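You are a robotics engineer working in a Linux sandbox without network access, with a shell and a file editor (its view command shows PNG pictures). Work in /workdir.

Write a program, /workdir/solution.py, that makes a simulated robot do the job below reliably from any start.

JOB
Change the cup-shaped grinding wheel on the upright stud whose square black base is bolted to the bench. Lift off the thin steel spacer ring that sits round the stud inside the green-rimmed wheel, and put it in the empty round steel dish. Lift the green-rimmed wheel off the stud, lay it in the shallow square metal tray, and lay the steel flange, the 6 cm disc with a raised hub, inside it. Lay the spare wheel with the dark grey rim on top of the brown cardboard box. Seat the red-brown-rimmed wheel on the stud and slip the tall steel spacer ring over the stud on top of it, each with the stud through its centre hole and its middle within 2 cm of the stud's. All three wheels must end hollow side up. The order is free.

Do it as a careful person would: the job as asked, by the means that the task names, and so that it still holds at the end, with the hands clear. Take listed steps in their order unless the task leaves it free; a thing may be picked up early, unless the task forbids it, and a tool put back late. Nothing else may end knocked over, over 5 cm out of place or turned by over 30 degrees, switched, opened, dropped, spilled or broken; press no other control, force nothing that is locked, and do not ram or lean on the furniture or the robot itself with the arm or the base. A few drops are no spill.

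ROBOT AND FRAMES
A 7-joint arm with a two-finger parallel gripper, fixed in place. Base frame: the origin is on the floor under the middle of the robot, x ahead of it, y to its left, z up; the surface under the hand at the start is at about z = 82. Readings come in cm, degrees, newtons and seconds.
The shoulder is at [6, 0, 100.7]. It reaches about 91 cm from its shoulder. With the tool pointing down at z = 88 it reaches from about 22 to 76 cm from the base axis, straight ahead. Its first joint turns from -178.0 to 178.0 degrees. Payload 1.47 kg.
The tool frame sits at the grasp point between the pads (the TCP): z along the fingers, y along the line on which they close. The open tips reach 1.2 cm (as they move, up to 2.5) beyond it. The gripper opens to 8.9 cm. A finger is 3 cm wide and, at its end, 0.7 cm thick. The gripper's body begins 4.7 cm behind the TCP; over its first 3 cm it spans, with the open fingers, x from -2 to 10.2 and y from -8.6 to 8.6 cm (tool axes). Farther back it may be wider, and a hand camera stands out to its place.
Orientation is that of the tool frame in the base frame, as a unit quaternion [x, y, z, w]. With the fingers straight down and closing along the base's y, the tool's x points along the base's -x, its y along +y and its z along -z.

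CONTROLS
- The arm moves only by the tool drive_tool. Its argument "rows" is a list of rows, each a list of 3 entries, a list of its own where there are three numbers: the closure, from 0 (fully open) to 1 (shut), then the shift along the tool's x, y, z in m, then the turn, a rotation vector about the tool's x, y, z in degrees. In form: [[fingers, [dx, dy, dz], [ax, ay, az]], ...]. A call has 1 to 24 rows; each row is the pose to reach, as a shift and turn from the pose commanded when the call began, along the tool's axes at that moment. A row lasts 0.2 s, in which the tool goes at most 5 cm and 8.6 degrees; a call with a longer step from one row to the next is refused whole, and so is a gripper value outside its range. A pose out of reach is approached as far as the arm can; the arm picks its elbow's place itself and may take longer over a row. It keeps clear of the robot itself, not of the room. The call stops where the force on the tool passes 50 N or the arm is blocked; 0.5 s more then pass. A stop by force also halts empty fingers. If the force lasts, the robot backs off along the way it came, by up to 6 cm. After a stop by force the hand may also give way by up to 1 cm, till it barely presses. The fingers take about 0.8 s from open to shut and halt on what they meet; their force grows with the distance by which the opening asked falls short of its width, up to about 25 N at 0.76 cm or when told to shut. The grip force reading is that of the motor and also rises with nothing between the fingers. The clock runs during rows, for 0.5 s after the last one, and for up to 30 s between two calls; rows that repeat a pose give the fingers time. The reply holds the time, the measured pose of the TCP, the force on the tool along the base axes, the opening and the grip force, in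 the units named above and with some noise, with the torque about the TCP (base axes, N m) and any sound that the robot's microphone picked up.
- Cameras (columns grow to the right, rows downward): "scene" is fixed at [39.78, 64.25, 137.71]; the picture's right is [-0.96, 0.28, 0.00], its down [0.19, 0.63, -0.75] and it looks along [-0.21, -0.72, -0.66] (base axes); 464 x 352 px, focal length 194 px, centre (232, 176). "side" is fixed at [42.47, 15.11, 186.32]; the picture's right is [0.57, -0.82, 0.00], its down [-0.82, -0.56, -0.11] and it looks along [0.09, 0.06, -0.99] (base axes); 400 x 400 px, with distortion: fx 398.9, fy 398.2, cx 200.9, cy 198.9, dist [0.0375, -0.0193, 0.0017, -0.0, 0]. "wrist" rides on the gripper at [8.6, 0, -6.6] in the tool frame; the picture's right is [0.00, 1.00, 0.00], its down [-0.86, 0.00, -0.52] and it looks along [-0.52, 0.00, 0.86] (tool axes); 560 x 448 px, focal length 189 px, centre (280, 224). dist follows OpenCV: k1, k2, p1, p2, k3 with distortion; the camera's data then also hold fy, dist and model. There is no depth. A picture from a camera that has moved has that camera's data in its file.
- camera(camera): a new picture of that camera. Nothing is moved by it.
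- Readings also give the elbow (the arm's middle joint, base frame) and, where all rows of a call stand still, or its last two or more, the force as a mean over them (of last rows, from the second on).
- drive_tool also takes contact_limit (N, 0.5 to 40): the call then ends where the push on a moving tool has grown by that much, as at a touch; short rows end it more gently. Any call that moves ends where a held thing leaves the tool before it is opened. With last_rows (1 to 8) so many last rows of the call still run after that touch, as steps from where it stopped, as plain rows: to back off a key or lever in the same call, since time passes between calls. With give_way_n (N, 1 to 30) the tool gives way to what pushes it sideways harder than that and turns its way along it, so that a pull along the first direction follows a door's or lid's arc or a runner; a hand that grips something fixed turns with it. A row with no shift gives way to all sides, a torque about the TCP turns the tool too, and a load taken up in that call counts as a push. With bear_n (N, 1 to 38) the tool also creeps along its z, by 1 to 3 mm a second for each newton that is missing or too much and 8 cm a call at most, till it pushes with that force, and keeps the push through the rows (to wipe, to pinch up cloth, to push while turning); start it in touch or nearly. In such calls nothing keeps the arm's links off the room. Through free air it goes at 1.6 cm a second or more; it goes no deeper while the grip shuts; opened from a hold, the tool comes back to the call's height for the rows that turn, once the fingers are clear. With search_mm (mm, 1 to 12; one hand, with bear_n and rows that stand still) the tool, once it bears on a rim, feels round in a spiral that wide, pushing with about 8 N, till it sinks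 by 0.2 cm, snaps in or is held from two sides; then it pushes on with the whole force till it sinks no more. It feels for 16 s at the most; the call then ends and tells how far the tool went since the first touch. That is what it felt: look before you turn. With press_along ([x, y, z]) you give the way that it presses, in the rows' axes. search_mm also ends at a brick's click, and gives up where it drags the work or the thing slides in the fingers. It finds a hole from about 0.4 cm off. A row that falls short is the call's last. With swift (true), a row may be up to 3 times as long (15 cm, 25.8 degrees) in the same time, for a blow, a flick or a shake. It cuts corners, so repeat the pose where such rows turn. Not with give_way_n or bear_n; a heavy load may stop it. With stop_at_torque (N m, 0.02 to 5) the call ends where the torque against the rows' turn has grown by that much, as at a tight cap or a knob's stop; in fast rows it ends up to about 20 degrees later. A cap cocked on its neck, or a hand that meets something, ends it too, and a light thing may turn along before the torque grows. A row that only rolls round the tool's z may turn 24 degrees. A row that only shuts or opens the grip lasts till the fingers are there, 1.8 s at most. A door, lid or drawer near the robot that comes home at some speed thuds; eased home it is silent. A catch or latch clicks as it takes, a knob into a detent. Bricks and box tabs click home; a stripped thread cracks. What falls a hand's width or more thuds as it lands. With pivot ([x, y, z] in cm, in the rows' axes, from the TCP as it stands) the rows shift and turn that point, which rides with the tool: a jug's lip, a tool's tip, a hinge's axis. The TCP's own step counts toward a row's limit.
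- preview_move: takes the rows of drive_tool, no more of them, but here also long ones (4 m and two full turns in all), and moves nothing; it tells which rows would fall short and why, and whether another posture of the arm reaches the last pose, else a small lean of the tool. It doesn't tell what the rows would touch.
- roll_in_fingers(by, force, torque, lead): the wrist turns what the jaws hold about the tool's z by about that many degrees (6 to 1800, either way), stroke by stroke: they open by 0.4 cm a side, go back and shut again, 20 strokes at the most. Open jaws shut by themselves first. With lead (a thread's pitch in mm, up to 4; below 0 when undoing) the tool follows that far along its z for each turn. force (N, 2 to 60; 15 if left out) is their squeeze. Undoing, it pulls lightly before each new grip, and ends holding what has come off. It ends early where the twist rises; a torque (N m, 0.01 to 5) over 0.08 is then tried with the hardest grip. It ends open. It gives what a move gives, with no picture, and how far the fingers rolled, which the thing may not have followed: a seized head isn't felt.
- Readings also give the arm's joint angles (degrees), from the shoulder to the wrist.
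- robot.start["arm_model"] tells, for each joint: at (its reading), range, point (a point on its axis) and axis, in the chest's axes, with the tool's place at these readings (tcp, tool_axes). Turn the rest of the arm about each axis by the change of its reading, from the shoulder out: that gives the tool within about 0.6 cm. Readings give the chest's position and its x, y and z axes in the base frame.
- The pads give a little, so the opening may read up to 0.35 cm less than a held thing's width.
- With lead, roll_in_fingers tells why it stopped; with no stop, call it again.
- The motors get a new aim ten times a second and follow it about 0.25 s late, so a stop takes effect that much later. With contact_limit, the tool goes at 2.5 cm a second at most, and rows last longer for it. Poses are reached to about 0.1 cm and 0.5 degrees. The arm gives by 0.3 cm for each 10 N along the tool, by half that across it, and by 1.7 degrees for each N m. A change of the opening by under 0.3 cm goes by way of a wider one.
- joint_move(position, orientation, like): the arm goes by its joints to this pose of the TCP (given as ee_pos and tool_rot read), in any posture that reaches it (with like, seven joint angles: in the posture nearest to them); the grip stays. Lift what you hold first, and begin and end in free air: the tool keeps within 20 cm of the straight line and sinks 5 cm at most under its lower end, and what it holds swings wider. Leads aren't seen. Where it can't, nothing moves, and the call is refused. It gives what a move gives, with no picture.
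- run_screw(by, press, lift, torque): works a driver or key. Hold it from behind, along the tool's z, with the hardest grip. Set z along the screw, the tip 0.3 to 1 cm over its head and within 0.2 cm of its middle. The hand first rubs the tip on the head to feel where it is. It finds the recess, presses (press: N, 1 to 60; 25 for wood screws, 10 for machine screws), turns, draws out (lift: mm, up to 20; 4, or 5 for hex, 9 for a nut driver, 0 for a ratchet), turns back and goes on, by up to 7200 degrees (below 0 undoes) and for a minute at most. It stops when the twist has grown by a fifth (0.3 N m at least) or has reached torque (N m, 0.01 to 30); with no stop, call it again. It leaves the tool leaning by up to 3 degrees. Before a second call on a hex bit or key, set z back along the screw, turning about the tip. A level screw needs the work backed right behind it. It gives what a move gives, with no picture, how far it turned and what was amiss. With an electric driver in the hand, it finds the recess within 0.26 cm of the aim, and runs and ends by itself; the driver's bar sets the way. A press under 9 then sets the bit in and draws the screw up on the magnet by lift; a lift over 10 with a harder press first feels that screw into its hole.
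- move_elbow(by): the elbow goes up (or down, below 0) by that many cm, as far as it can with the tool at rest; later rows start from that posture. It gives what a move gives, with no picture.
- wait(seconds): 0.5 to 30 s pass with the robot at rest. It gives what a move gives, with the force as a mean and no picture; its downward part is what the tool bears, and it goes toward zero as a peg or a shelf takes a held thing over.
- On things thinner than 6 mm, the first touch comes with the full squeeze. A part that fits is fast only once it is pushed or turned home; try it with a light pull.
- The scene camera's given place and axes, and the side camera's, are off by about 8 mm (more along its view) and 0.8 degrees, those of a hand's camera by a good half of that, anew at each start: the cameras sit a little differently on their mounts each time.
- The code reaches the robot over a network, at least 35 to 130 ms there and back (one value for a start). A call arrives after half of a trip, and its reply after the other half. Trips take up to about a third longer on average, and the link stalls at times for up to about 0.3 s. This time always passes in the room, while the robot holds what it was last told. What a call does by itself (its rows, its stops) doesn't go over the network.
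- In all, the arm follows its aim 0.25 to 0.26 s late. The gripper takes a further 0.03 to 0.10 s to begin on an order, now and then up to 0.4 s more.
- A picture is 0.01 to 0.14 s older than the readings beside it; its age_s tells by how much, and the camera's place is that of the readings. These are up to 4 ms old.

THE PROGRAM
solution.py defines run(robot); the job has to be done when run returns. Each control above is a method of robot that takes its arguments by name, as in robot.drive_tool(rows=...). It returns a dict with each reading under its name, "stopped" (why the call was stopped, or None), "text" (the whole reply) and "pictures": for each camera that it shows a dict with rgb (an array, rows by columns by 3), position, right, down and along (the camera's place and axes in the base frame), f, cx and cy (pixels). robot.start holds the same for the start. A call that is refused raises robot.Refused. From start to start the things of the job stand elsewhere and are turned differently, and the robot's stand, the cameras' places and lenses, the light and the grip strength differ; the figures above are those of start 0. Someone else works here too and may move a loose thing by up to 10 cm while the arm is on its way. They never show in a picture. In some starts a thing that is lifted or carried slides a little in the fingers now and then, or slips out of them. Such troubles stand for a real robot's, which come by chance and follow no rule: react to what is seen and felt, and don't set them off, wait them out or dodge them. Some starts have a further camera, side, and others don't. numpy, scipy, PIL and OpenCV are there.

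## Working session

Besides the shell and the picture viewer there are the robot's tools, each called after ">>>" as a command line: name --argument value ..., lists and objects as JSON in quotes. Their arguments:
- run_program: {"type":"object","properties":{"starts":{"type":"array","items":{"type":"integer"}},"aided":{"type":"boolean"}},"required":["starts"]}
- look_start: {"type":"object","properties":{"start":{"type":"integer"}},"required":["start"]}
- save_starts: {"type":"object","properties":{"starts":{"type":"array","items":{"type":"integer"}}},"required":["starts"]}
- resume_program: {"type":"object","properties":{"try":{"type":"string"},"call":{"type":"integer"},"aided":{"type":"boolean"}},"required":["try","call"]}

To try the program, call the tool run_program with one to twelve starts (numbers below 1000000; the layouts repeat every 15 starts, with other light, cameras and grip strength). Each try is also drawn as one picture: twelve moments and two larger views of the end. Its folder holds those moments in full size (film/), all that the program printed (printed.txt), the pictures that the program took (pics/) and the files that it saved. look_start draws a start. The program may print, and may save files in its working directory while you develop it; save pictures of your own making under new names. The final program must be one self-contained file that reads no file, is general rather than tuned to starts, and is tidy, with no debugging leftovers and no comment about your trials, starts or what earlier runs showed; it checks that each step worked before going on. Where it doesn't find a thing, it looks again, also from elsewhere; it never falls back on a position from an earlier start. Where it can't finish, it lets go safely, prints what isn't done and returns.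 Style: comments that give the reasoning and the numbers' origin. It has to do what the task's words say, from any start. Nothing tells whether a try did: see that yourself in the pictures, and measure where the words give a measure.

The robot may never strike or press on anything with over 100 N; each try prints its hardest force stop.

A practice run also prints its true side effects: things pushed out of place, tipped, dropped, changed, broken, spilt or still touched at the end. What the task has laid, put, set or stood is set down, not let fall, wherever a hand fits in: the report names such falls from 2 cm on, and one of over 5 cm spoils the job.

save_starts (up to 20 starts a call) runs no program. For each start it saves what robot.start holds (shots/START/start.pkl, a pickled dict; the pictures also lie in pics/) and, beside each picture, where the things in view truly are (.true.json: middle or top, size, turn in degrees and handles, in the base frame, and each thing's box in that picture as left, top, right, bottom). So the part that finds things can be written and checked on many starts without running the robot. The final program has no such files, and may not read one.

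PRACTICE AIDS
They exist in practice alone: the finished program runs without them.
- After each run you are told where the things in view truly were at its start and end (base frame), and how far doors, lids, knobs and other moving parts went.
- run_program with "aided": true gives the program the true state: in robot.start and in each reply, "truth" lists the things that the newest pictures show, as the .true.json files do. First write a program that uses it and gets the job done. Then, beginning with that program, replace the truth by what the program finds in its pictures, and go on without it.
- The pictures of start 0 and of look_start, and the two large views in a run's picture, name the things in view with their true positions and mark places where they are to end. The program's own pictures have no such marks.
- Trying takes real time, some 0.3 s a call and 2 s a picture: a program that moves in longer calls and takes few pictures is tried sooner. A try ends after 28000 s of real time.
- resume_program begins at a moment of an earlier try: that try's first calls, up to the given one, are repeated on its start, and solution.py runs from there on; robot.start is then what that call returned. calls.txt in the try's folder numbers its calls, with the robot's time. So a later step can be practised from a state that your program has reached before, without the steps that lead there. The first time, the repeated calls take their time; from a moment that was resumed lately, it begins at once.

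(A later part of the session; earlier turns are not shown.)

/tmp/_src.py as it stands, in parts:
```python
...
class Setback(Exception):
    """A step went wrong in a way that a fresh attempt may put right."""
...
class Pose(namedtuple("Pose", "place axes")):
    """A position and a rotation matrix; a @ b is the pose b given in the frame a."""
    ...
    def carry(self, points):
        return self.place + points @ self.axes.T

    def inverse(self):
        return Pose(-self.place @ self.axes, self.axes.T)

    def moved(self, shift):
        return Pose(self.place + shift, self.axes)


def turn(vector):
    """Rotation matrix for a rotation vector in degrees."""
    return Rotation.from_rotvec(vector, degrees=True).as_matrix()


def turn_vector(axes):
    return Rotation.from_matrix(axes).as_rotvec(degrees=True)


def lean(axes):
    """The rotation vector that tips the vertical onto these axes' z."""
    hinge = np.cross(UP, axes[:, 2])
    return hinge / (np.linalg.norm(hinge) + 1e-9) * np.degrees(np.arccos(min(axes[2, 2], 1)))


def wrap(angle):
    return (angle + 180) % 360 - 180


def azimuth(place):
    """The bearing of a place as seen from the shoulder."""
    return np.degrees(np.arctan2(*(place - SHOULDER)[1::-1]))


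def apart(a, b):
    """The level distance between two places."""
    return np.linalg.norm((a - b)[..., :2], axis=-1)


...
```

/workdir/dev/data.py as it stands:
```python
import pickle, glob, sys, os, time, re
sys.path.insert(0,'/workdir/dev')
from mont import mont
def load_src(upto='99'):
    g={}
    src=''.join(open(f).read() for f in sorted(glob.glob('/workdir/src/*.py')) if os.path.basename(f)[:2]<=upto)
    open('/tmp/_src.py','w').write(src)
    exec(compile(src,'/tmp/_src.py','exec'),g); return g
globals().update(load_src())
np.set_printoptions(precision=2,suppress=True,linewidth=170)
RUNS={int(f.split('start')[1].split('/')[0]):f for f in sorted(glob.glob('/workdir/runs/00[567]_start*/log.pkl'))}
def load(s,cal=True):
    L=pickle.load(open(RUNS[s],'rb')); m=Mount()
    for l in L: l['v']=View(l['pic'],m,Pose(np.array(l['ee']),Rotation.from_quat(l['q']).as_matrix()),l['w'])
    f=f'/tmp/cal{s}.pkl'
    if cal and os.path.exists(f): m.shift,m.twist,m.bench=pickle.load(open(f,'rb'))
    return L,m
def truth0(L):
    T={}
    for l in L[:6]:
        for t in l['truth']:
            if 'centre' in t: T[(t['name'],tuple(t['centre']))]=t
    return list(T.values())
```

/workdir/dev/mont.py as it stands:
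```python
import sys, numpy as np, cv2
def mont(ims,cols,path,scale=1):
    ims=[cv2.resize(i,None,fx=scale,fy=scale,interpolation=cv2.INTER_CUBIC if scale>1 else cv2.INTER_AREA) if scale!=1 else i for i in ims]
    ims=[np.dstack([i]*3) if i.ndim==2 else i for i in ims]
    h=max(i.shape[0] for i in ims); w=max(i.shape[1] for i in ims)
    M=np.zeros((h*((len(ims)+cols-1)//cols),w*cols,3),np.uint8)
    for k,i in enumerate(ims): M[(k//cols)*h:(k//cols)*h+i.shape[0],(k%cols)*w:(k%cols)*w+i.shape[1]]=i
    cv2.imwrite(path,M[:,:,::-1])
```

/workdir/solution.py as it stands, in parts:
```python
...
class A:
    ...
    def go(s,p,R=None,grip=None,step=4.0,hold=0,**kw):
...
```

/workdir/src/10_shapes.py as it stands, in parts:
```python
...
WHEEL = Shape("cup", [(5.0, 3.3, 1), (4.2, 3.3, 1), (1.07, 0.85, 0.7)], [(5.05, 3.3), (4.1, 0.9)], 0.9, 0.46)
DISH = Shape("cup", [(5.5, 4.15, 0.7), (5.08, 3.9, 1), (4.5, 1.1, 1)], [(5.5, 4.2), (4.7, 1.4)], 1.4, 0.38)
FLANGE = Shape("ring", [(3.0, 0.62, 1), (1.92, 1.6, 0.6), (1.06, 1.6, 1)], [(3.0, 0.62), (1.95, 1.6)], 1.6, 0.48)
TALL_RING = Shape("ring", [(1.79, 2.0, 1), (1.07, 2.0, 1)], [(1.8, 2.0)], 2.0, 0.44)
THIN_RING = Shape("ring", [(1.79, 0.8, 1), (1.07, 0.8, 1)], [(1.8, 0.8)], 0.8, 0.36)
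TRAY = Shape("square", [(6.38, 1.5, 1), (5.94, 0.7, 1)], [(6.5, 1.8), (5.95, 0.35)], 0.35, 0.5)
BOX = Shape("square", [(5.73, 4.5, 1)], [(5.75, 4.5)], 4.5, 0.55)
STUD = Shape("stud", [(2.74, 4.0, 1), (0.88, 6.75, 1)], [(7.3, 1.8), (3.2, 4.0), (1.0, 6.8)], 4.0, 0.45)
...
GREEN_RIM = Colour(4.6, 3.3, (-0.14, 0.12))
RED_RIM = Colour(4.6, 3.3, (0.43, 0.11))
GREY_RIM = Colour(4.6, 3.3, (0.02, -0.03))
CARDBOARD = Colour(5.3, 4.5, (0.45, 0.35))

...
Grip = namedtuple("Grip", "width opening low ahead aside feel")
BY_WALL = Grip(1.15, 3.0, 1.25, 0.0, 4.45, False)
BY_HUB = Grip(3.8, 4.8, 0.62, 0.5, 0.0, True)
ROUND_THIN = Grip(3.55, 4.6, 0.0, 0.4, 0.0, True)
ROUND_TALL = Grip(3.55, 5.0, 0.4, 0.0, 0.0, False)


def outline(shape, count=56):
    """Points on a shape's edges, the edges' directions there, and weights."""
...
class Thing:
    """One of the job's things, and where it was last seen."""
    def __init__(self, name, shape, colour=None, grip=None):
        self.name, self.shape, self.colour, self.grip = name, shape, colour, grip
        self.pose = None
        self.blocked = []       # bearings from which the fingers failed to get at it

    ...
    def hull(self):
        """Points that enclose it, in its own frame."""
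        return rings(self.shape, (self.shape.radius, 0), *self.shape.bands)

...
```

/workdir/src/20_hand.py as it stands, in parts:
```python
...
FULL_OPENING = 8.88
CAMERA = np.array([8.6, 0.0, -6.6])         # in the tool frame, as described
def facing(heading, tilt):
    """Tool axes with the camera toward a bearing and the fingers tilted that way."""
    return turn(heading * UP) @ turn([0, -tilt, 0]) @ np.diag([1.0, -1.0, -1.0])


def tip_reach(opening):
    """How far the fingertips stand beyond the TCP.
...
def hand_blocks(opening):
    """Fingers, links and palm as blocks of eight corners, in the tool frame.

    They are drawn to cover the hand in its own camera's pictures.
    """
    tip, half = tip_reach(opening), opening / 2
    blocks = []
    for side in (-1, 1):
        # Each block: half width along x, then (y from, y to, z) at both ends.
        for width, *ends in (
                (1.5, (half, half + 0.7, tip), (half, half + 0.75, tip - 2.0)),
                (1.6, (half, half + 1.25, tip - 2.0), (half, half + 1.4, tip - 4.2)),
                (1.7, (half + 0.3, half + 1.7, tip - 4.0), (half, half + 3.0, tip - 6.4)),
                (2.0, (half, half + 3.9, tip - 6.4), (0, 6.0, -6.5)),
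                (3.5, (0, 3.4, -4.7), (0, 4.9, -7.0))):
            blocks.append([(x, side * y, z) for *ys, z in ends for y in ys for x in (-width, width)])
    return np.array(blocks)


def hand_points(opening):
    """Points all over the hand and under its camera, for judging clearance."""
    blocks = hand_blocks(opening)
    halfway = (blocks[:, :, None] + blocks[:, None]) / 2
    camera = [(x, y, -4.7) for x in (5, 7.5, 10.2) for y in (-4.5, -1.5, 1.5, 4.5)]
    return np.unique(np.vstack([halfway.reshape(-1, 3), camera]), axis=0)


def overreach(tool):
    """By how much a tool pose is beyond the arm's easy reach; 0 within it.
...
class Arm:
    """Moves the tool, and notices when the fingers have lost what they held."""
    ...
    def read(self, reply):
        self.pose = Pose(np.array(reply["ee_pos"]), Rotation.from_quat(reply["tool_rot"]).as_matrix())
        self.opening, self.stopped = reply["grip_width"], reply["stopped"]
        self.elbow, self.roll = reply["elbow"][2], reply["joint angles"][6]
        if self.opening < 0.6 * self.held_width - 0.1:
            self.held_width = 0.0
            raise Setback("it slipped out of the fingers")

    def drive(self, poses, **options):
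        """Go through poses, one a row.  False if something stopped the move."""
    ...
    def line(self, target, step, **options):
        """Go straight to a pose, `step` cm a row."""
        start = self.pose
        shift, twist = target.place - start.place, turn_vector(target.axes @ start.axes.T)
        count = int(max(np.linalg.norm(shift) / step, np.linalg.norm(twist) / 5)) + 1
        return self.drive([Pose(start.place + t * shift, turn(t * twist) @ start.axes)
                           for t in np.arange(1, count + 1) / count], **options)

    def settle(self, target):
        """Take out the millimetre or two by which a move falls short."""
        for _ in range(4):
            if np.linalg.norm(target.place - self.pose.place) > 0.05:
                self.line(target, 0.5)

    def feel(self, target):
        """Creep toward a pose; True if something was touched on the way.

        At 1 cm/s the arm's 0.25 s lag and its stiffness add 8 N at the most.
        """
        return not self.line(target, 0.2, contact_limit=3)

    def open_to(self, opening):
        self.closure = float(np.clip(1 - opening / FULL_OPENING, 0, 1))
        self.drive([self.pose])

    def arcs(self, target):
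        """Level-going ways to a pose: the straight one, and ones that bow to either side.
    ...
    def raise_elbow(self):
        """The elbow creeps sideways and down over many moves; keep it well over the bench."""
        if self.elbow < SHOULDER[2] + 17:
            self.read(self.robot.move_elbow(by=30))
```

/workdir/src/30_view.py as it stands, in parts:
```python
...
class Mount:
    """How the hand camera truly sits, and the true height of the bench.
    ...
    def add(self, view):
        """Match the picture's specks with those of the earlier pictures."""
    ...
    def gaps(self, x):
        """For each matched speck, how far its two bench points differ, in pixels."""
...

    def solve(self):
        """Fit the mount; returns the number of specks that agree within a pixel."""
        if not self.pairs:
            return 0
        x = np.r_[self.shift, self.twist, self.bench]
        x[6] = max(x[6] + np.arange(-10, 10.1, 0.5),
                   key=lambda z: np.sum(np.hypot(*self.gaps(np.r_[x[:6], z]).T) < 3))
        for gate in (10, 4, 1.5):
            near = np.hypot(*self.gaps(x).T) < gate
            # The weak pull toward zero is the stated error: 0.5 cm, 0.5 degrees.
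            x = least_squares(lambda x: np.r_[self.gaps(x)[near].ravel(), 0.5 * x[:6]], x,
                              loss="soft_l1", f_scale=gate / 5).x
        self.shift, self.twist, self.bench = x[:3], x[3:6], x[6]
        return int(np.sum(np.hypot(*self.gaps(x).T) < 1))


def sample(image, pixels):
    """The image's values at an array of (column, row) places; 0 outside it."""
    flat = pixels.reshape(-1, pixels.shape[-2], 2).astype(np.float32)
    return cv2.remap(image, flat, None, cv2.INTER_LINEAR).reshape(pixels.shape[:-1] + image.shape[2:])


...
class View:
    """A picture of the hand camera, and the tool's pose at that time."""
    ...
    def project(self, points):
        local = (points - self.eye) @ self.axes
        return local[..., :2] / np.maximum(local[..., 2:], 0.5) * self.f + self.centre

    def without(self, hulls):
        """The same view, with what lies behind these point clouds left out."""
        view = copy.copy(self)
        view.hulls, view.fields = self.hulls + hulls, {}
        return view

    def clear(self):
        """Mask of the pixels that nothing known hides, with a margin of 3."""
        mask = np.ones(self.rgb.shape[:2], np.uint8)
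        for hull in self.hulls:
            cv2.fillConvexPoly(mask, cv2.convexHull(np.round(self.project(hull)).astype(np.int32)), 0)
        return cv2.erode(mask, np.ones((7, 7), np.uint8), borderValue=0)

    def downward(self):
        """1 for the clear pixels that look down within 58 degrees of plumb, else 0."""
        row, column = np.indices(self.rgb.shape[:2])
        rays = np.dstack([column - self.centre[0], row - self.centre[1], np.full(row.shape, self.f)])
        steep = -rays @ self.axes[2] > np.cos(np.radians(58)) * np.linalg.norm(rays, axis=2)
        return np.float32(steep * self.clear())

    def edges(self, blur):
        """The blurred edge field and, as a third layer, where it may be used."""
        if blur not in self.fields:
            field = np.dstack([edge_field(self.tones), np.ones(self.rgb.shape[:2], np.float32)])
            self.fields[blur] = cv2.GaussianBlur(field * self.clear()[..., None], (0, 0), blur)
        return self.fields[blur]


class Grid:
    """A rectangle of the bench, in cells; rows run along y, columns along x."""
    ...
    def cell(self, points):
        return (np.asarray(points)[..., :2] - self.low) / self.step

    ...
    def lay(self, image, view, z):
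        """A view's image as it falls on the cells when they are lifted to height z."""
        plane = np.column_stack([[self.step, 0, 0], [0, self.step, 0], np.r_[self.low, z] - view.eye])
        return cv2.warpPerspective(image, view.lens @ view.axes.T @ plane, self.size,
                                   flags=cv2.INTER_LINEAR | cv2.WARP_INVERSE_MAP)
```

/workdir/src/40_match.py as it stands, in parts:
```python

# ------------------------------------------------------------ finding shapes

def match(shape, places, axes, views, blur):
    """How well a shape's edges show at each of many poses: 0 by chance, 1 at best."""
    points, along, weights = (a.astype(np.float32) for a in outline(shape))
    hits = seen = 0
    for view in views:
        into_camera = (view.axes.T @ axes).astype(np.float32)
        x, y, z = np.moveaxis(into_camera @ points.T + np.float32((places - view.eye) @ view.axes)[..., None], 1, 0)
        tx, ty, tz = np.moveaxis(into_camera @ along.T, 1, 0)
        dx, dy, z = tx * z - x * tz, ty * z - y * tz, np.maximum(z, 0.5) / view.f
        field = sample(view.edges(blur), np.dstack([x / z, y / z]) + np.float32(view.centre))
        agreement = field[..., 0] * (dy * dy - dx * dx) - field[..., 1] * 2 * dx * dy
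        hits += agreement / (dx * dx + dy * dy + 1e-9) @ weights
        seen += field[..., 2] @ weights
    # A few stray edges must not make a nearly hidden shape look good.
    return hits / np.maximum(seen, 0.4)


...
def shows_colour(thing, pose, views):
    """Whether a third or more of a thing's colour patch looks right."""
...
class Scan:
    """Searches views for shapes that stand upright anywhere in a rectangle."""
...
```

```bash
cd /workdir/src; sed -i 's/CARDBOARD = Colour(5.3, 4.5, (0.45, 0.35))/CARDBOARD = Colour(5.3, 4.5, (0.46, 0.31))/' 10_shapes.py
sed -i 's/        self.pose = None$/        self.pose, self.sure = None, False/' 10_shapes.py
sed -i 's/if self.opening < 0.6 \* self.held_width - 0.1:/if self.opening < self.held_width - 0.6:/' 20_hand.py
cat > 50_bench.py <<'E'


# --------------------------------------------------- what is known of the bench

AREA = (0, -75), (100, 85)      # all that the arm can reach in front of it
CLUTTER = 5.5                   # the height assumed for things that aren't the job's
CARRY = 9.5                     # clears the tallest of the job's things, a wheel on the box, by 1.7
STILL = (0.3, 0.3, 0, 0, 0, 1)          # doubts for fit(): something that stands as before
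FALLEN = (0.4, 0.4, 0.6, 7, 7, 3)       # something that may lean on another thing


def threaded(shape, base):
    """A part as it looks on the stud, `base` over the bench: the stud's top hides its hole."""
    radius, height, weight = STUD.edges[-1]
    return shape._replace(edges=shape.edges[:-1] + [(radius, height - base, weight)])


def spread_for(shape, doubts):
    """A round thing's turn about its own axis can't be seen and is left alone."""
    return np.array(doubts) * [1, 1, 1, 1, 1, shape.square]


class Bench:
    """The job's things, and where else the bench isn't bare."""

    def __init__(self):
        self.mount = Mount()
        self.stud = Thing("stud", STUD)
        self.green = Thing("green-rimmed wheel", WHEEL, GREEN_RIM, BY_WALL)
        self.red = Thing("red-brown-rimmed wheel", WHEEL, RED_RIM, BY_WALL)
        self.grey = Thing("grey-rimmed wheel", WHEEL, GREY_RIM, BY_WALL)
        self.dish = Thing("dish", DISH)
        self.tray = Thing("tray", TRAY)
        self.box = Thing("box", BOX, CARDBOARD)
        self.flange = Thing("flange", FLANGE, grip=BY_HUB)
        self.tall = Thing("tall ring", TALL_RING, grip=ROUND_TALL)
        self.thin = Thing("thin ring", THIN_RING, grip=ROUND_THIN)
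        # In this order each one is found before those it could be taken for.
        self.loose = [self.red, self.grey, self.dish, self.box, self.tray, self.flange, self.tall]
        self.things = [self.stud, self.green, self.thin] + self.loose
        self.held = None
        self.grid = Grid(*AREA, 0.25)
        self.room = np.full(self.grid.size[::-1], 99, np.float32)      # distance to the nearest clutter

    @property
    def level(self):
        return self.mount.bench

    def others(self, thing=None):
        return [other for other in self.things if other.pose and other not in (thing, self.held)]

    def on_stud(self, place):
        return bool(self.stud.pose) and apart(place, self.stud.place) < 0.7 and place[2] < self.level + STUD.height - 0.5

    def tops(self, points, margin, but=None):
        """The z of the highest of the job's things within `margin` of each point."""
        top = np.full(points.shape[:-1], self.level)
        for thing in self.others(but):
            radial, bands = thing.radial(points), thing.shape.bands
            for (outer, height), (inner, _) in zip(bands, bands[1:] + [(0, 0)]):
                within = (inner - margin <= radial) & (radial < outer + margin)
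                top = np.where(within, np.maximum(top, thing.place[2] + height), top)
        return top

    def obstacles(self, points, margin, but=None):
        """Like tops(), with the clutter."""
        cluttered = sample(self.room, self.grid.cell(points)[None])[0] < margin
        return np.maximum(self.tops(points, margin, but), self.level + CLUTTER * cluttered)

    def resting(self, thing, pose):
        """Where a thing would stand if it went straight down from a pose."""
        upright = turn(-lean(pose.axes)) @ pose.axes
        # What bears it is looked for just outside its hole, and must be lower than it is.
        below = [other.place[2] + other.shape.floor for other in self.others(thing)
                 if other.radial(pose.place) < other.shape.radius - 2 and other.place[2] < pose.place[2] - 0.1
                 and (other is not self.stud or apart(pose.place, other.place) < 1)]
        return Pose(np.r_[pose.place[:2], max(below, default=self.level)], upright)

    # Seeing

    def map_clutter(self, views):
        """Bench is bare where two views, laid on its level, show the same faint mottling."""
        laid, likeness = [], 0
        for view in views:
            grey, usable = (self.grid.lay(a, view, self.level) for a in (view.tones[..., 0], view.downward()))
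            detail = cv2.GaussianBlur(grey, (0, 0), 1) - cv2.GaussianBlur(grey, (0, 0), 2.5)
            typical = np.median(np.abs(detail[usable > 0.99]))
            # A thing's own edges, far stronger than the mottling, can agree by chance.
            usable = cv2.erode(np.uint8((usable > 0.99) & (np.abs(detail) < 6 * typical)), None)
            laid.append((np.tanh(detail / (1.5 * typical)), usable))
        for (a, a_usable), (b, b_usable) in itertools.combinations(laid, 2):
            shared, whole = (cv2.GaussianBlur(c, (0, 0), 2.6) for c in (2 * a * b, a * a + b * b + 1e-6))
            likeness = np.maximum(likeness, shared / whole * a_usable * b_usable)
        # Gaps under 2 cm in a thing and specks under 1.5 cm on the bench are noise.
        gap, speck = (cv2.getStructuringElement(cv2.MORPH_ELLIPSE, (n, n)) for n in (9, 7))
        bare = cv2.morphologyEx(np.uint8(likeness > 0.7), cv2.MORPH_OPEN, gap)
        places = np.dstack([self.grid.places(), np.zeros(bare.shape)])
        for thing in self.others():
            bare[thing.radial(places) < thing.shape.radius + 1.5] = 1
        bare = cv2.morphologyEx(bare, cv2.MORPH_CLOSE, speck)
        self.room = cv2.distanceTransform(bare, cv2.DIST_L2, 5) * self.grid.step

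    def appearance(self, thing, place):
        return threaded(thing.shape, place[2] - self.level) if thing.grip and self.on_stud(place) else thing.shape

    def unhidden(self, thing, views):
        """The views without the parts that lie in or on a thing."""
        hulls = [other.pose.carry(other.hull()) for other in self.others(thing) if thing.pose
                 and other.place[2] > thing.place[2] + 0.2 and apart(other.place, thing.place) < 3]
        return [view.without(hulls) for view in views]

    def taken(self, thing, place):
        """Whether what shows at a place is already accounted for by another thing."""
        fits_stud = thing in (self.green, self.red, self.thin, self.tall)
        return any(apart(place, other.place) < 1.8 for other in self.others(thing)
                   if other.shape.kind == thing.shape.kind or other is self.stud and not fits_stud)

    def choose(self, thing, views, fits):
        """Take the best of some (pose, match) that passes for the thing; False if none does."""
        for pose, score in sorted(fits, key=lambda found: -found[1]):
            if score > thing.shape.least and not self.taken(thing, pose.place) and shows_colour(thing, pose, views):
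                thing.pose, thing.sure = pose, True
                return True
        return False

    def find_stud(self, views, scan):
        """Find the stud by the green-rimmed wheel on it, with the thin ring inside that."""
        shape = threaded(WHEEL, STUD.floor)
        peaks = scan.peaks(shape, self.level + STUD.floor, 3)
        if self.choose(self.green, views, [fit(shape, peak, views, spread_for(shape, STILL)) for peak in peaks]):
            self.stud.pose, self.stud.sure = self.green.pose.moved(-STUD.floor * UP), True
            self.thin.pose, self.thin.sure = self.green.pose.moved(WHEEL.floor * UP), True

    def find_loose(self, views, scan):
        """Find those of the things that stand on the bench that aren't known yet."""
        for thing in self.loose:
            if not thing.pose:
                peaks = [peak for peak in scan.peaks(thing.shape, self.level, 5) if not self.taken(thing, peak.place)]
                spread = spread_for(thing.shape, STILL)
                self.choose(thing, views, [fit(thing.shape, peak, views, spread) for peak in peaks[:3]])

    def check(self, thing, views):
        """Whether a thing is still where it was; if so its place is refined."""
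        pose, score = fit(self.appearance(thing, thing.place), thing.pose, self.unhidden(thing, views),
                          spread_for(thing.shape, STILL))
        thing.sure = score > thing.shape.least and apart(pose.place, thing.place) < 0.8
        if thing.sure:
            thing.pose = pose
        return thing.sure

    def still_there(self, thing, view):
        """A coarser check, for when the load hides most of a thing: does the rest show?"""
        shape, views = self.appearance(thing, thing.place), self.unhidden(thing, [view])
        points, _, weights = outline(shape)
        seen = sample(views[0].clear(), view.project(thing.pose.carry(points))[None])[0] @ weights
        _, score = fit(shape, thing.pose, views, spread_for(shape, STILL) / 3, pull=0.02)
        return seen < 0.12 or score * max(ENOUGH_SEEN / seen, 1) > 0.7 * shape.least

    def search(self, thing, views, low, high):
        """Look all over a rectangle for a thing that was moved or fell, wherever it lies."""
        views = self.unhidden(thing, views)
        scan = Scan(views, low, high)
        # It may lie on anything; a peak shows if the height is right within 0.7 cm.
        peaks = [peak for base in (0, 1.3, 2.6, 4.0, 5.3) for peak in scan.peaks(thing.shape, self.level + base, 4)
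                 if not self.taken(thing, peak.place)]
        peaks.sort(key=lambda peak: -match(thing.shape, peak.place[None], peak.axes[None], views, 0.7)[0])
        fits = [fit(thing.shape, peak, views, spread_for(thing.shape, FALLEN)) for peak in peaks[:4]]
        fits = [(pose, score - 0.04) for pose, score in fits]       # more freedom always matches a little better
        for pose in [pose for pose, _ in fits] + ([thing.pose] if thing.pose else []):
            pose = self.resting(thing, pose.moved(0.3 * UP))
            fits.append(fit(self.appearance(thing, pose.place), pose, views, spread_for(thing.shape, STILL)))
        return self.choose(thing, views, fits)

    def lies_right(self, part, holder):
        """Whether a part, as last seen, lies level in or on its holder and well within it."""
        leeway = 0.5 if self.on_stud(holder.place) else 2.0 if holder is self.box else 1.2 + 1.8 * (holder is self.dish)
        return (holder.radial(part.place) < leeway and np.linalg.norm(lean(part.pose.axes)) < 8
                and abs(part.place[2] - holder.place[2] - holder.shape.floor) < 0.6)

    # Planning

    def best_heading(self, part, pose, hold, opening, stand_off=0.0):
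        """The cost and the pose of the best way to have the hand on a part at a pose.

        The parts are round, so the hand may come from any side.  Being out of
        reach costs most, then touching things, then coming near them.
        """
        points, options = hand_points(opening), []
        for offset in range(-90, 91, 15):
            turned = Pose(pose.place, turn(lean(pose.axes)) @ turn((azimuth(pose.place) + offset) * UP))
            tool = turned @ hold
            above = tool.moved((self.level + CARRY - pose.place[2]) * UP)
            cost = 20 * sum(map(overreach, (tool, above, above.moved(-stand_off * turned.axes[:, 0]))))
            hand = tool.carry(points)
            for margin, weight in ((0.2, 1.0), (1.2, 0.1)):
                cost += weight * np.clip(self.obstacles(hand, margin, part) - hand[:, 2] - 0.05, 0, 1).sum()
            cost += 0.5 * (offset / 60) ** 2 + np.degrees(np.arccos(min(-tool.axes[2, 2], 1))) / 20
            if not stand_off:
                cost += sum(5 * max(tool.axes[:, 1] @ tried, 0) ** 8 for tried in part.blocked)
            options.append((cost, turned))
        return min(options, key=lambda option: option[0])

    def goal(self, part, holder, hold):
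        """The cost and the pose of the best way to set a held part in or on its holder."""
        place = np.r_[holder.place[:2], holder.place[2] + holder.shape.floor]
        if self.on_stud(holder.place):
            place[:2] = self.stud.place[:2]
        cost, pose = self.best_heading(part, Pose(place, np.eye(3)), hold, part.grip.width + LET_GO, stand_off(part))
        if holder is self.tray:
            # The tray leaves 0.9 cm round the wheel; the outer finger gets more of that.
            pose = pose.moved(-0.3 * np.sign(hold.place[1]) * pose.axes[:, 1])
        return cost, pose

    def plan_hold(self, part, holder):
        """The tool's pose in the part's frame that suits both ends; turns the part's frame to it."""
        grip, options = part.grip, []
        for tilt, side in itertools.product(range(0, 33, 4), (1, -1) if grip.aside else (0,)):
            axes, slope = facing(0, tilt), np.radians(tilt)
            # The fingers are 3 cm wide; their middle crosses the part's wall halfway up the grip.
            tips = np.array([grip.ahead + (part.shape.height - grip.low) / 2 * np.tan(slope), side * grip.aside,
                             grip.low + 1.5 * np.sin(slope)])
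            hold = Pose(tips - tip_reach(grip.width) * axes[:, 2], axes)
            cost, pose = self.best_heading(part, part.pose, hold, grip.opening)
            options.append((cost + self.goal(part, holder, hold)[0], hold, pose))
        _, hold, part.pose = min(options, key=lambda option: option[0])
        return hold

    def free_spot(self, part, near):
        """The nearest place in easy reach with 5 cm of bare bench all round a part, or None."""
        places = self.grid.places()[::6, ::6].reshape(-1, 2)
        places = np.c_[places, np.full(len(places), self.level)]
        free = (self.obstacles(places, part.shape.radius + 5) <= self.level) & (abs(apart(places, SHOULDER) - 48) < 20)
        return min(places[free], key=lambda place: apart(place, near), default=None)
E
cat > 60_job.py <<'E'


# ------------------------------------------------------------------ the job

# Camera places for the survey: bearing and distance from the shoulder, height
# over the bench, turn and tilt of the hand.  Each place on the bench is in
# two to four pictures; the calibration needs the turns, tilts and heights to differ.
SURVEY = [(60, 38, 42, 0, 25), (45, 60, 38, -20, 31), (25, 35, 42, 20, 10),
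          (15, 62, 38, 15, 40), (-10, 36, 42, 0, 25), (-22, 58, 38, 25, 15)]
SECOND_SURVEY = [(-50, 45, 44, 0, 31), (-28, 30, 44, -20, 10), (-5, 62, 42, -15, 31),
                 (30, 50, 44, 0, 31), (55, 28, 44, 20, 10), (78, 48, 44, 0, 31)]
ATTEMPTS = 9            # for each part; a slip uses up one


class Job:
    """Looks, picks and puts."""

    def __init__(self, robot):
        self.robot, self.arm, self.bench = robot, Arm(robot), Bench()
        self.hold = self.first_hold = None      # the tool's pose in the held part's frame: now, and when gripped

    # Moving

    def load_pose(self):
        return self.arm.pose @ self.hold.inverse()

    def aloft(self, tool):
        """A tool pose, raised as far as it takes for hand and load to be at carrying height."""
        points = hand_points(self.arm.opening)
        if self.bench.held:
            points = np.vstack([points, self.hold.inverse().carry(self.bench.held.hull())])
        return tool.moved(max(self.bench.level + CARRY - tool.carry(points)[:, 2].min(), 0) * UP)

    def travel(self, target):
        """Go up, and across to above a pose, over bare bench where that is not much farther.

        What slips out over bare bench lands flat and harms nothing.
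        """
        def cost(way):
            load = self.bench.held
            places = np.array([(tool @ self.hold.inverse() if load else tool).place for tool in way])
            crowded = self.bench.obstacles(places, load.shape.radius + 2 if load else 3) > self.bench.level
            steps = np.linalg.norm(np.diff(np.vstack([places[:1], places]), axis=0), axis=1)
            return 30 * sum(map(overreach, way)) + steps @ (1 + (4 if load else 1) * crowded)

        lifted = self.aloft(self.arm.pose)
        if lifted.place[2] > self.arm.pose.place[2] + 0.5:
            self.arm.line(lifted, 2.0)
        if not self.arm.drive(min(self.arm.arcs(self.aloft(target)), key=cost)):
            raise Setback("the arm was stopped on its way")
        self.arm.raise_elbow()

    def descend(self, target):
        """Go to a pose from above it, watching the force; False if something is in the way."""
        return self.arm.line(target, 0.5, contact_limit=5)

    def lift(self, axis=UP):
        """Draw hand and load out of whatever they are in: the stud stands 2.8 cm over its collar."""
        return self.arm.line(self.arm.pose.moved(3.3 * axis), 0.5, contact_limit=20)

    # Looking

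    def look(self):
        """Take a picture.  A held part is measured in it, and then left out of it."""
        view = View(self.robot.camera(camera="wrist")["pictures"]["wrist"], self.bench.mount,
                    self.arm.pose, self.arm.opening)
        part = self.bench.held
        if not part:
            return view
        # The pads keep a ring centred and square to them; it can only sink and
        # tip forward.  A wheel hangs by one side and can tip any way.
        doubts = np.array((0.15, 0.15, 0.3, 2, 2, 0) if part.grip.aside else (0.08, 0.04, 0.25, 0, 2, 0))
        (kept, kept_score), (slid, slid_score) = (
            fit(part.shape, self.arm.pose @ hold.inverse(), [view], scale * doubts, pull)
            for hold, scale, pull in ((self.first_hold, 1, 0.02), (self.hold, 3, 0.01)))
        if max(kept_score, slid_score) > 0.8 * part.shape.least:
            self.hold = (slid if slid_score > kept_score + 0.05 else kept).inverse() @ self.arm.pose
        return view.without([self.load_pose().carry(part.hull())])

    def look_at(self, place, offset=(0, 0)):
        """A picture of a place from 24 cm: from above, or from `offset` (outward, to the left)."""
        wanted, options = turn(azimuth(place) * UP) @ np.r_[offset, 22], []
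        for heading, tilt in itertools.product(range(-75, 76, 15), range(0, 46, 5)):
            axes = facing(azimuth(place) + heading, tilt)
            # 10 degrees off the fingers' direction, the place shows well clear of them.
            eye = -24 * facing(azimuth(place) + heading, tilt - 10)[:, 2]
            tool = Pose(place + eye - axes @ CAMERA, axes)
            options.append((20 * overreach(tool) + np.linalg.norm(eye - wanted) + abs(heading) / 40, tool))
        if not self.bench.held:
            self.arm.closure = 1.0      # shut fingers hide least
        self.travel(min(options, key=lambda option: option[0])[1])
        return self.look()

    def look_round(self, place):
        """Pictures from three sides: they fix heights, and glare spoils one at the most."""
        return [self.look_at(place, offset) for offset in ((-5, 11), (0, 0), (-5, -11))]

    def survey(self, stations):
        views = []
        self.arm.closure = 1.0
        for bearing, distance, height, heading, tilt in stations:
            eye = np.r_[SHOULDER[:2], self.bench.level + height] + distance * turn(bearing * UP)[:, 0]
            axes = facing(bearing + heading, tilt)
            tool = Pose(eye - axes @ CAMERA, axes)
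            if self.arm.pose.place[2] < tool.place[2] - 8:      # go up before going across
                self.arm.line(self.arm.pose.moved(8 * UP), 3.0)
            self.travel(tool)
            views.append(self.look())
        return views

    def find_everything(self):
        """Calibrate the camera and find the job's things, with a second survey if one is missing."""
        bench, views = self.bench, []
        # The hand begins with its camera toward the robot, and swings it round well over the bench.
        self.arm.line(self.arm.pose.moved(max(bench.level + 36 - self.arm.pose.place[2], 0) * UP), 3.0)
        for stations in (SURVEY, SECOND_SURVEY):
            new = self.survey(stations)
            bench.mount.calibrate(new)
            views += new
            if not bench.stud.pose:
                bench.find_stud(views, Scan(views, *AREA))
                if bench.stud.pose:
                    # Close pictures pin down the camera's place, and with it all heights.
                    close = self.look_round(bench.green.place)
                    bench.mount.calibrate(close)
                    views += close
                    bench.find_stud(close, Scan(close, bench.stud.place[:2] - 9, bench.stud.place[:2] + 9))
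            bench.find_loose(views, Scan(views, *AREA))
            if all(thing.pose for thing in bench.things):
                break
        bench.map_clutter(views)

    def seek_nearby(self, thing):
        """Search as far as a thing may have been moved (10 cm) or have slid after a fall."""
        reach = 13 + thing.shape.radius
        return self.bench.search(thing, self.look_round(thing.place), thing.place[:2] - reach, thing.place[:2] + reach)

    def seek(self, thing):
        """Find a thing that isn't where it was: nearby, or else anywhere."""
        if self.seek_nearby(thing):
            return
        for stations in (SURVEY, SECOND_SURVEY):
            if self.bench.search(thing, self.survey(stations), *AREA) and self.seek_nearby(thing):
                return
        thing.pose, thing.sure = None, False
        raise Setback(f"the {thing.name} is nowhere to be seen")

    # Handling

    def pick(self, part, holder):
        """Grip a part in a way that also suits its holder, and lift it free."""
        arm, grip = self.arm, part.grip
        hold = self.bench.plan_hold(part, holder)
        axis = part.pose.axes[:, 2]
        over = Pose(hold.place + (part.shape.height - grip.low + 0.8) * UP, hold.axes)

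        def confirm():
            if not self.bench.check(part, [self.look()]):
                raise Setback("it isn't where it was")

        def give_up(reason):
            part.blocked.append(arm.pose.axes[:, 1])
            raise Setback(reason)

        arm.closure = 1 - grip.opening / FULL_OPENING
        self.travel(part.pose @ over)
        confirm()
        if not self.descend(part.pose @ over):
            give_up("something is in the hand's way")
        confirm()
        arm.settle(part.pose @ over)
        target = part.pose @ hold
        touched = arm.feel(target.moved(-0.5 * grip.feel * axis))
        if touched and (arm.pose.place - target.place) @ axis > 0.45:
            give_up("the fingers can't get down beside it")
        arm.open_to(0)
        if abs(arm.opening - grip.width) > 0.4:
            give_up("the fingers didn't close on it")
        # Closing has centred the part between the pads; it still stands at its known height.
        part.pose = part.pose.moved(((arm.pose @ hold.inverse()).place - part.place)
                                    @ part.pose.axes[:, 1] * part.pose.axes[:, 1])
        self.hold = self.first_hold = part.pose.inverse() @ arm.pose
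        self.bench.held, arm.held_width, part.sure = part, arm.opening, False
        if not self.lift(axis):
            raise Setback("it doesn't come free")

    def set_down(self, goal, holder=None):
        """Lower the held part to a pose; True if it then rests there and may be let go."""
        arm, bench, part = self.arm, self.bench, self.bench.held
        top = bench.tops(goal.place, part.shape.radius + 0.2)
        entry = goal.moved((max(top - goal.place[2], 0) + 0.6) * UP)
        self.travel(entry @ self.hold)
        if not self.descend(entry @ self.hold):
            return False
        view = self.look()
        if holder and not bench.still_there(holder, view):
            return False
        arm.settle(entry @ self.hold)
        touched = arm.feel(goal.moved(-0.7 * UP) @ self.hold)
        if bench.on_stud(goal.place):
            # The hole is under 1 mm wider than the stud.  A part that rests on
            # the stud's top is felt onto it, and one that binds is pushed home.
            for _ in range(3):
                off = self.load_pose().place - goal.place
                if off[2] < 0.25 or np.hypot(*off[:2]) > 0.5:
                    break
                arm.drive([arm.pose] * 3, bear_n=8, search_mm=3, press_along=(-arm.pose.axes[2]).tolist())
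        view = self.look()
        return (touched and self.load_pose().place[2] < goal.place[2] + 0.5
                and (not holder or bench.still_there(holder, view)))

    def let_go(self):
        part = self.bench.held
        part.pose, part.sure, part.blocked = self.bench.resting(part, self.load_pose().moved(0.5 * UP)), True, []
        self.bench.held, self.arm.held_width = None, 0.0
        self.arm.open_to(self.arm.opening + LET_GO)
        self.lift()

    def put(self, part, holder):
        """Set the held part in or on its holder, which is looked at anew each time."""
        bench = self.bench
        for _ in range(5):
            _, goal = bench.goal(part, holder, self.hold)
            self.travel((goal @ self.hold).moved(-stand_off(part) * goal.axes[:, 0]))
            if not bench.check(holder, [self.look()]):
                if not self.seek_nearby(holder):
                    raise Setback(f"the {holder.name} isn't where it was")
            elif self.set_down(bench.goal(part, holder, self.hold)[1], holder):
                return self.let_go()
            else:
                self.lift()
        raise Setback("it doesn't go down to its place")

    def free_hand(self):
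        """After a setback: put a part that is still held on bare bench, and get the hand clear."""
        arm, bench, part = self.arm, self.bench, self.bench.held
        if part and arm.held_width:
            try:
                spot = bench.free_spot(part, arm.pose.place)
                if spot is not None:
                    self.set_down(bench.best_heading(part, Pose(spot, np.eye(3)), self.hold, arm.opening + LET_GO)[1])
                # Whatever is under it now, it is let go only once that bears it.
                arm.feel(arm.pose.moved((bench.level - 0.5 - self.load_pose().place[2]) * UP))
                self.let_go()
                part.sure = False
                return
            except Setback:
                pass
        if part:
            part.pose = bench.resting(part, self.load_pose())
            bench.held, arm.held_width = None, 0.0
        arm.open_to(arm.opening + LET_GO)
        self.lift()

    def verify(self, part, holder):
        """Look whether a part lies where it should."""
        views = [self.look_at(part.place)]
        for thing in (part, holder):
            if thing is not self.bench.stud and not self.bench.check(thing, views):
                self.seek(thing)
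        return self.bench.lies_right(part, holder)

    def transfer(self, part, holder):
        """Bring a part to its holder, starting afresh after each setback; True once it is there."""
        for _ in range(ATTEMPTS):
            if not (part.pose and holder.pose):
                break
            try:
                for thing in (holder, part):
                    if not thing.sure:
                        self.seek(thing)
                self.pick(part, holder)
                self.put(part, holder)
                if self.verify(part, holder):
                    return True
            except Setback as setback:
                print(f"{part.name}: {setback}")
                self.free_hand()
        return False

    def work(self, steps, done):
        """Do the steps; then look at all of them again, and redo any that no longer holds."""
        failed = set()
        for _ in range(4):
            busy = False
            for part, holder, ready in steps:
                try:
                    if part in failed or part in done and self.verify(part, holder):
                        continue
                except Setback as setback:
                    print(f"{part.name}: {setback}")
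                done.discard(part)
                if ready():
                    busy = True
                    (done if self.transfer(part, holder) else failed).add(part)
            if not busy:
                break


def run(robot):
    job, done = Job(robot), set()
    bench = job.bench

    def off_stud(part):
        return not (part.pose and bench.on_stud(part.place))

    steps = [(bench.thin, bench.dish, lambda: True),
             (bench.green, bench.tray, lambda: off_stud(bench.thin)),
             (bench.flange, bench.green, lambda: bench.green in done),
             (bench.red, bench.stud, lambda: off_stud(bench.green)),
             (bench.tall, bench.red, lambda: bench.red in done),
             (bench.grey, bench.box, lambda: True)]
    try:
        job.find_everything()
        job.work(steps, done)
    except (Setback, robot.Refused) as reason:
        print(f"Stopped: {reason}")
        job.free_hand()
    for part, holder, _ in steps:
        if part not in done:
            missing = [thing.name for thing in (part, holder) if not thing.pose]
            print(f"Not done: {part.name} to the {holder.name}" + (f" (not found: {', '.join(missing)})" if missing else ""))
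    if len(done) == len(steps):
        print("All six parts were seen in their places.")
E
python - <<'E'
p='/workdir/src/10_shapes.py'; s=open(p).read()
s=s.replace('''ROUND_TALL = Grip(3.55, 5.0, 0.4, 0.0, 0.0, False)
''','''ROUND_TALL = Grip(3.55, 5.0, 0.4, 0.0, 0.0, False)
LET_GO = 0.9            # opening by this much frees a part, and still fits in wheel and tray
''')
s+='''

def stand_off(part):
    """How far short of its holder a carried part must stop so as not to hide it from the camera."""
    return 2 * part.shape.radius - 2.6
'''
open(p,'w').write(s)
p='/workdir/src/40_match.py'; s=open(p).read()
s=s.replace("""    # A few stray edges must not make a nearly hidden shape look good.
    return hits / np.maximum(seen, 0.4)""","""    return hits / np.maximum(seen, ENOUGH_SEEN)""")
s=s.replace("finding shapes\n\n","finding shapes\n\nENOUGH_SEEN = 0.4       # of a shape's edges; with less, a few stray ones could look like it\n\n\n")
open(p,'w').write(s)
p='/workdir/src/30_view.py'; s=open(p).read()
s=s.replace('''    def solve(self):
        """Fit the mount; returns the number of specks that agree within a pixel."""
        if not self.pairs:
            return 0
''','''    def calibrate(self, views):
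        """Fit the mount to these pictures and all earlier ones."""
        for view in views:
            self.add(view)
        if not self.pairs:
            return
''').replace('''        return int(np.sum(np.hypot(*self.gaps(x).T) < 1))
''','')
open(p,'w').write(s)
E
cat > ../dev/wrap.py <<'E'


# ======================= development wrapper (not part of the solution)
import builtins as _b, pickle as _pk, time as _tm, traceback as _tb
_log=open('log.txt','w',buffering=1)
np.set_printoptions(precision=2,suppress=True,linewidth=200)
def _say(*a): _b.print(*a,file=_log)
def print(*a): _b.print(*a); _say('PRINT',*a)
_S=dict(clock=0,truth=[],pics=[],last=None)
class _Proxy:
    def __init__(s,r): s.r=r; s.start=r.start; s.Refused=r.Refused; s.n=0
    def __getattr__(s,name):
        def call(**k):
            s.n+=1; o=getattr(s.r,name)(**k)
            if name=='camera':
                _S['truth']=o.get('truth') or []; l=_S['last']
                ok,j=cv2.imencode('.png',np.asarray(o['pictures']['wrist']['rgb'],np.uint8))
                _S['pics'].append(dict(n=s.n,pic={q:v for q,v in o['pictures']['wrist'].items() if q!='rgb'},png=j,ee=l['ee_pos'],q=l['tool_rot'],w=l['grip_width'],truth=_S['truth']))
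                _say('  #%d pic %d'%(s.n,len(_S['pics'])-1))
            else:
                _S['last']=o; _S['clock']=o['clock']
                _say('  #%d %s'%(s.n,name[:5]),len(k.get('rows',[])),{q:v for q,v in k.items() if q not in('rows','press_along')} or '','t',o['clock'],o['ee_pos'],'F',o['ft_force'],'w',o['grip_width'],(o['stopped'] or '')[:70])
            return o
        return call
_TN={'wheel':'cup wheel','ring':'spacer ring','flange':'wheel flange','dish':'steel parts dish','tray':'weighing tray','box':'wheel box','stud':'?'}
def _err(th,pose=None):
    pose=pose or th.pose
    if not pose: return None
    c=pose.carry(np.array([0,0,th.shape.height/2])); T=[t for t in _S['truth'] if t['name']==_TN[th.name.split()[-1]]]
    if not T: return ''
    t=min(T,key=lambda t:np.linalg.norm(c-t['centre'])); return 'err %s tilt %s'%(c-t['centre'],t.get('tilt'))
def _trace(cls,name,after=None):
    f=getattr(cls,name)
    def g(s,*a,**k):
        nm=[x.name for x in a if isinstance(x,Thing)]
        if after is None: _say('>',name,*nm)
        t=_tm.process_time(); o=f(s,*a,**k)
        if after: _say('<',name,*nm,after(s,a,o),'cpu %.1f'%(_tm.process_time()-t))
        return o
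    setattr(cls,name,g)
_fit=fit
def fit(*a,**k):
    o=_fit(*a,**k); _S.setdefault('fits',[]).append(o); return o
def _sc(n): return ' '.join('%.2f'%f[1] for f in _S['fits'][-n:])
for n in('pick','put','seek','seek_nearby','free_hand','verify','let_go','survey'): _trace(Job,n)
_trace(Bench,'check',lambda s,a,o:'%s %s %s %s'%(o,_sc(1),_S['fits'][-1][0].place,_err(a[0],_S['fits'][-1][0])))
_trace(Bench,'still_there',lambda s,a,o:'%s %s'%(o,_sc(1)))
_trace(Bench,'choose',lambda s,a,o:'%s %s | %s'%(o,a[0].pose and (a[0].place,lean(a[0].pose.axes),_err(a[0])),[(round(float(sc),2),p.place.round(1).tolist()) for p,sc in sorted(a[2],key=lambda f:-f[1])[:5]]))
_trace(Bench,'plan_hold',lambda s,a,o:'tilt %.0f side %.0f turn %.0f'%(np.degrees(np.arccos(-o.axes[2,2])),o.place[1],wrap(np.degrees(np.arctan2(a[0].pose.axes[1,0],a[0].pose.axes[0,0]))-azimuth(a[0].place))))
_trace(Bench,'lies_right',lambda s,a,o:o)
_trace(Mount,'calibrate',lambda s,a,o:(s.shift,s.twist,round(s.bench,2)))
_trace(Job,'set_down',lambda s,a,o:(o,s.load_pose().place-a[0].place))
_look=Job.look
def look(s):
    v=_look(s); _S['pics'][-1]['cal']=(s.bench.mount.shift,s.bench.mount.twist,s.bench.level); _S['job']=s
    if s.bench.held:
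        d=s.first_hold@s.hold.inverse(); _say('   load',_sc(2),'slid',d.place,turn_vector(d.axes),_err(s.bench.held,s.load_pose()))
    return v
Job.look=look
_run=run
def run(robot):
    _S['last']=robot.start
    try: _run(_Proxy(robot))
    except Exception: _say(_tb.format_exc()); raise
    finally:
        _pk.dump(_S['pics'],open('pics.pkl','wb')); _say('END',_S['clock'],'cpu',_tm.process_time())
        if 'job' in _S: _pk.dump(_S['job'].bench.room.astype(np.float16),open('room.pkl','wb'))
E
cat > ../dev/build.sh <<'E'
cd /workdir; cat src/*.py > solution.py; [ "$1" = final ] || cat dev/wrap.py >> solution.py; python -c "import ast;ast.parse(open('solution.py').read())"; wc -l solution.py
E
sh ../dev/build.sh; python -m pyflakes ../solution.py 2>&1 | head
```

```text
1216 solution.py
python3.13: No module named pyflakes
```

```bash
cd /workdir/dev; cat > t10.py <<'E'
from data import *
ims=[]
for s in map(int,sys.argv[1:]):
    L,m=load(s); V=[l['v'] for l in L[:6]]; T=truth0(L); t0=time.time()
    b=Bench(); b.mount=m; sc=Scan(V,*AREA); b.find_stud(V,sc); b.find_loose(V,sc); t1=time.time(); b.map_clutter(V); t2=time.time()
    o=['L%d'%s]
    o.append('miss %s maxerr %.1f'%([t.name for t in b.things if not t.pose],max(min(apart(t.place,np.array(u['centre'])) for u in T if u['name'].split()[-1]==t.name.split()[-1]) for t in b.loose if t.pose)))
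    for part,holder in [(b.thin,b.dish),(b.green,b.tray),(b.flange,b.green),(b.red,b.stud),(b.tall,b.red),(b.grey,b.box)]:
        h=b.plan_hold(part,holder); c0=b.best_heading(part,part.pose,h,part.grip.opening)[0]; c,g=b.goal(part,holder,h)
        hd=lambda p:wrap(np.degrees(np.arctan2(p.axes[1,0],p.axes[0,0]))-azimuth(p.place))
        o.append('| %s t%.0f s%+.0f %.0f(%.1f)>%.0f(%.1f)'%(part.name[:4],np.degrees(np.arccos(-h.axes[2,2])),np.sign(h.place[1]),hd(part.pose),c0,hd(g),c)); part.pose=g
    print(*o,'t %.0f %.0f %.0f'%(t1-t0,t2-t1,time.time()-t2))
    ims.append(np.uint8(np.clip(b.room*40,0,255))[::-1][20:560,40:])
mont(ims,4,'/workdir/v/a%s.png'%sys.argv[1],.8)
E
(python t10.py 0 1 2 3 4 5 6 7 > /tmp/o1 &  python t10.py 8 9 10 11 12 13 14 > /tmp/o2; wait); cat /tmp/o1 /tmp/o2
```

```text
L0 miss [] maxerr 0.2 | thin t4 s+0 0(3.0)>0(0.4) | gree t0 s+1 30(0.1)>0(0.2) | flan t0 s+0 0(0.0)>0(1.9) | red- t0 s+1 0(0.0)>30(0.1) | tall t4 s+0 0(0.2)>0(2.3) | grey t0 s-1 0(0.0)>0(0.0) t 7 0 3
L1 miss [] maxerr 0.1 | thin t4 s+0 0(3.0)>0(0.4) | gree t0 s+1 30(0.1)>-15(0.1) | flan t0 s+0 0(0.0)>0(1.9) | red- t0 s+1 0(0.0)>30(0.1) | tall t4 s+0 0(0.2)>0(2.3) | grey t0 s-1 15(0.0)>0(0.0) t 5 0 3
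L2 miss [] maxerr 0.1 | thin t4 s+0 0(3.0)>0(0.4) | gree t0 s+1 30(0.1)>0(0.1) | flan t0 s+0 0(0.0)>0(1.9) | red- t0 s+1 0(0.0)>30(0.1) | tall t12 s+0 -15(0.7)>0(2.2) | grey t0 s-1 0(0.0)>0(0.0) t 6 0 3
L3 miss [] maxerr 0.3 | thin t12 s+0 0(3.0)>0(1.0) | gree t8 s+1 45(0.7)>0(0.4) | flan t0 s+0 0(0.0)>0(1.9) | red- t8 s+1 0(0.4)>45(0.7) | tall t16 s+0 60(2.0)>0(2.3) | grey t0 s+1 0(0.0)>0(0.0) t 6 0 3
L4 miss [] maxerr 0.2 | thin t4 s+0 0(3.0)>0(0.4) | gree t0 s+1 30(0.1)>0(0.1) | flan t0 s+0 0(0.0)>0(1.9) | red- t0 s+1 0(0.0)>30(0.1) | tall t4 s+0 0(0.2)>0(2.3) | grey t0 s-1 0(0.0)>0(0.0) t 8 0 4
L5 miss [] maxerr 0.2 | thin t4 s+0 0(3.0)>0(0.4) | gree t28 s-1 0(1.4)>-15(1.5) | flan t28 s+0 0(1.4)>0(2.4) | red- t0 s+1 0(0.0)>30(0.1) | tall t4 s+0 0(0.2)>0(2.3) | grey t0 s-1 0(0.0)>0(0.0) t 9 1 4
L6 miss [] maxerr 0.2 | thin t4 s+0 0(3.0)>0(0.4) | gree t0 s+1 30(0.1)>0(0.1) | flan t0 s+0 0(0.0)>0(1.9) | red- t0 s+1 0(0.0)>30(0.1) | tall t4 s+0 -90(1.3)>0(2.3) | grey t0 s+1 0(0.0)>0(0.0) t 6 0 4
L7 miss [] maxerr 0.1 | thin t4 s+0 0(3.0)>0(0.4) | gree t0 s+1 30(0.1)>30(0.4) | flan t0 s+0 -45(0.7)>0(1.9) | red- t0 s+1 0(0.0)>30(0.1) | tall t24 s+0 -75(2.5)>0(2.7) | grey t0 s+1 -15(0.0)>0(0.0) t 6 0 4
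L8 miss [] maxerr 0.3 | thin t4 s+0 0(3.0)>-75(1.2) | gree t0 s+1 30(0.1)>-15(0.1) | flan t0 s+0 0(0.0)>0(1.9) | red- t0 s+1 0(0.0)>30(0.1) | tall t4 s+0 0(0.2)>0(2.3) | grey t0 s-1 15(0.0)>0(0.0) t 6 0 3
L9 miss [] maxerr 0.1 | thin t8 s+0 0(3.1)>0(0.8) | gree t4 s+1 15(0.2)>15(0.3) | flan t0 s+0 0(0.0)>0(1.9) | red- t0 s+1 0(0.0)>45(0.3) | tall t32 s+0 -30(11.3)>0(3.5) | grey t0 s+1 0(0.0)>0(0.0) t 6 0 3
L10 miss [] maxerr 0.3 | thin t4 s+0 0(3.0)>0(0.4) | gree t0 s+1 30(0.1)>0(0.2) | flan t0 s+0 0(0.0)>0(1.9) | red- t0 s+1 0(0.0)>30(0.1) | tall t4 s+0 0(0.2)>0(2.3) | grey t0 s-1 0(0.0)>0(0.0) t 6 0 3
L11 miss [] maxerr 0.3 | thin t4 s+0 0(3.0)>0(0.4) | gree t0 s+1 30(0.1)>0(0.1) | flan t0 s+0 0(0.0)>0(1.9) | red- t0 s+1 0(0.0)>30(0.1) | tall t12 s+0 -45(0.9)>0(2.2) | grey t0 s-1 0(0.0)>0(0.0) t 6 0 4
L12 miss [] maxerr 0.1 | thin t4 s+0 0(3.0)>0(0.4) | gree t0 s+1 30(0.1)>15(0.1) | flan t4 s+0 0(0.2)>0(1.9) | red- t0 s+1 0(0.0)>30(0.1) | tall t4 s+0 0(0.2)>0(2.3) | grey t0 s-1 0(0.0)>0(0.0) t 8 0 4
L13 miss [] maxerr 0.2 | thin t4 s+0 0(3.0)>0(0.4) | gree t0 s-1 -30(0.1)>15(0.1) | flan t0 s+0 0(0.0)>0(1.9) | red- t0 s-1 0(0.0)>-30(0.1) | tall t4 s+0 0(0.2)>0(2.3) | grey t0 s-1 0(0.0)>0(0.0) t 8 0 4
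L14 miss [] maxerr 0.4 | thin t4 s+0 0(3.0)>0(0.4) | gree t0 s+1 30(0.1)>15(0.1) | flan t0 s+0 0(0.0)>0(1.9) | red- t0 s+1 0(0.0)>30(0.1) | tall t4 s+0 0(0.2)>0(2.3) | grey t0 s-1 0(0.0)>0(0.0) t 6 0 4
```

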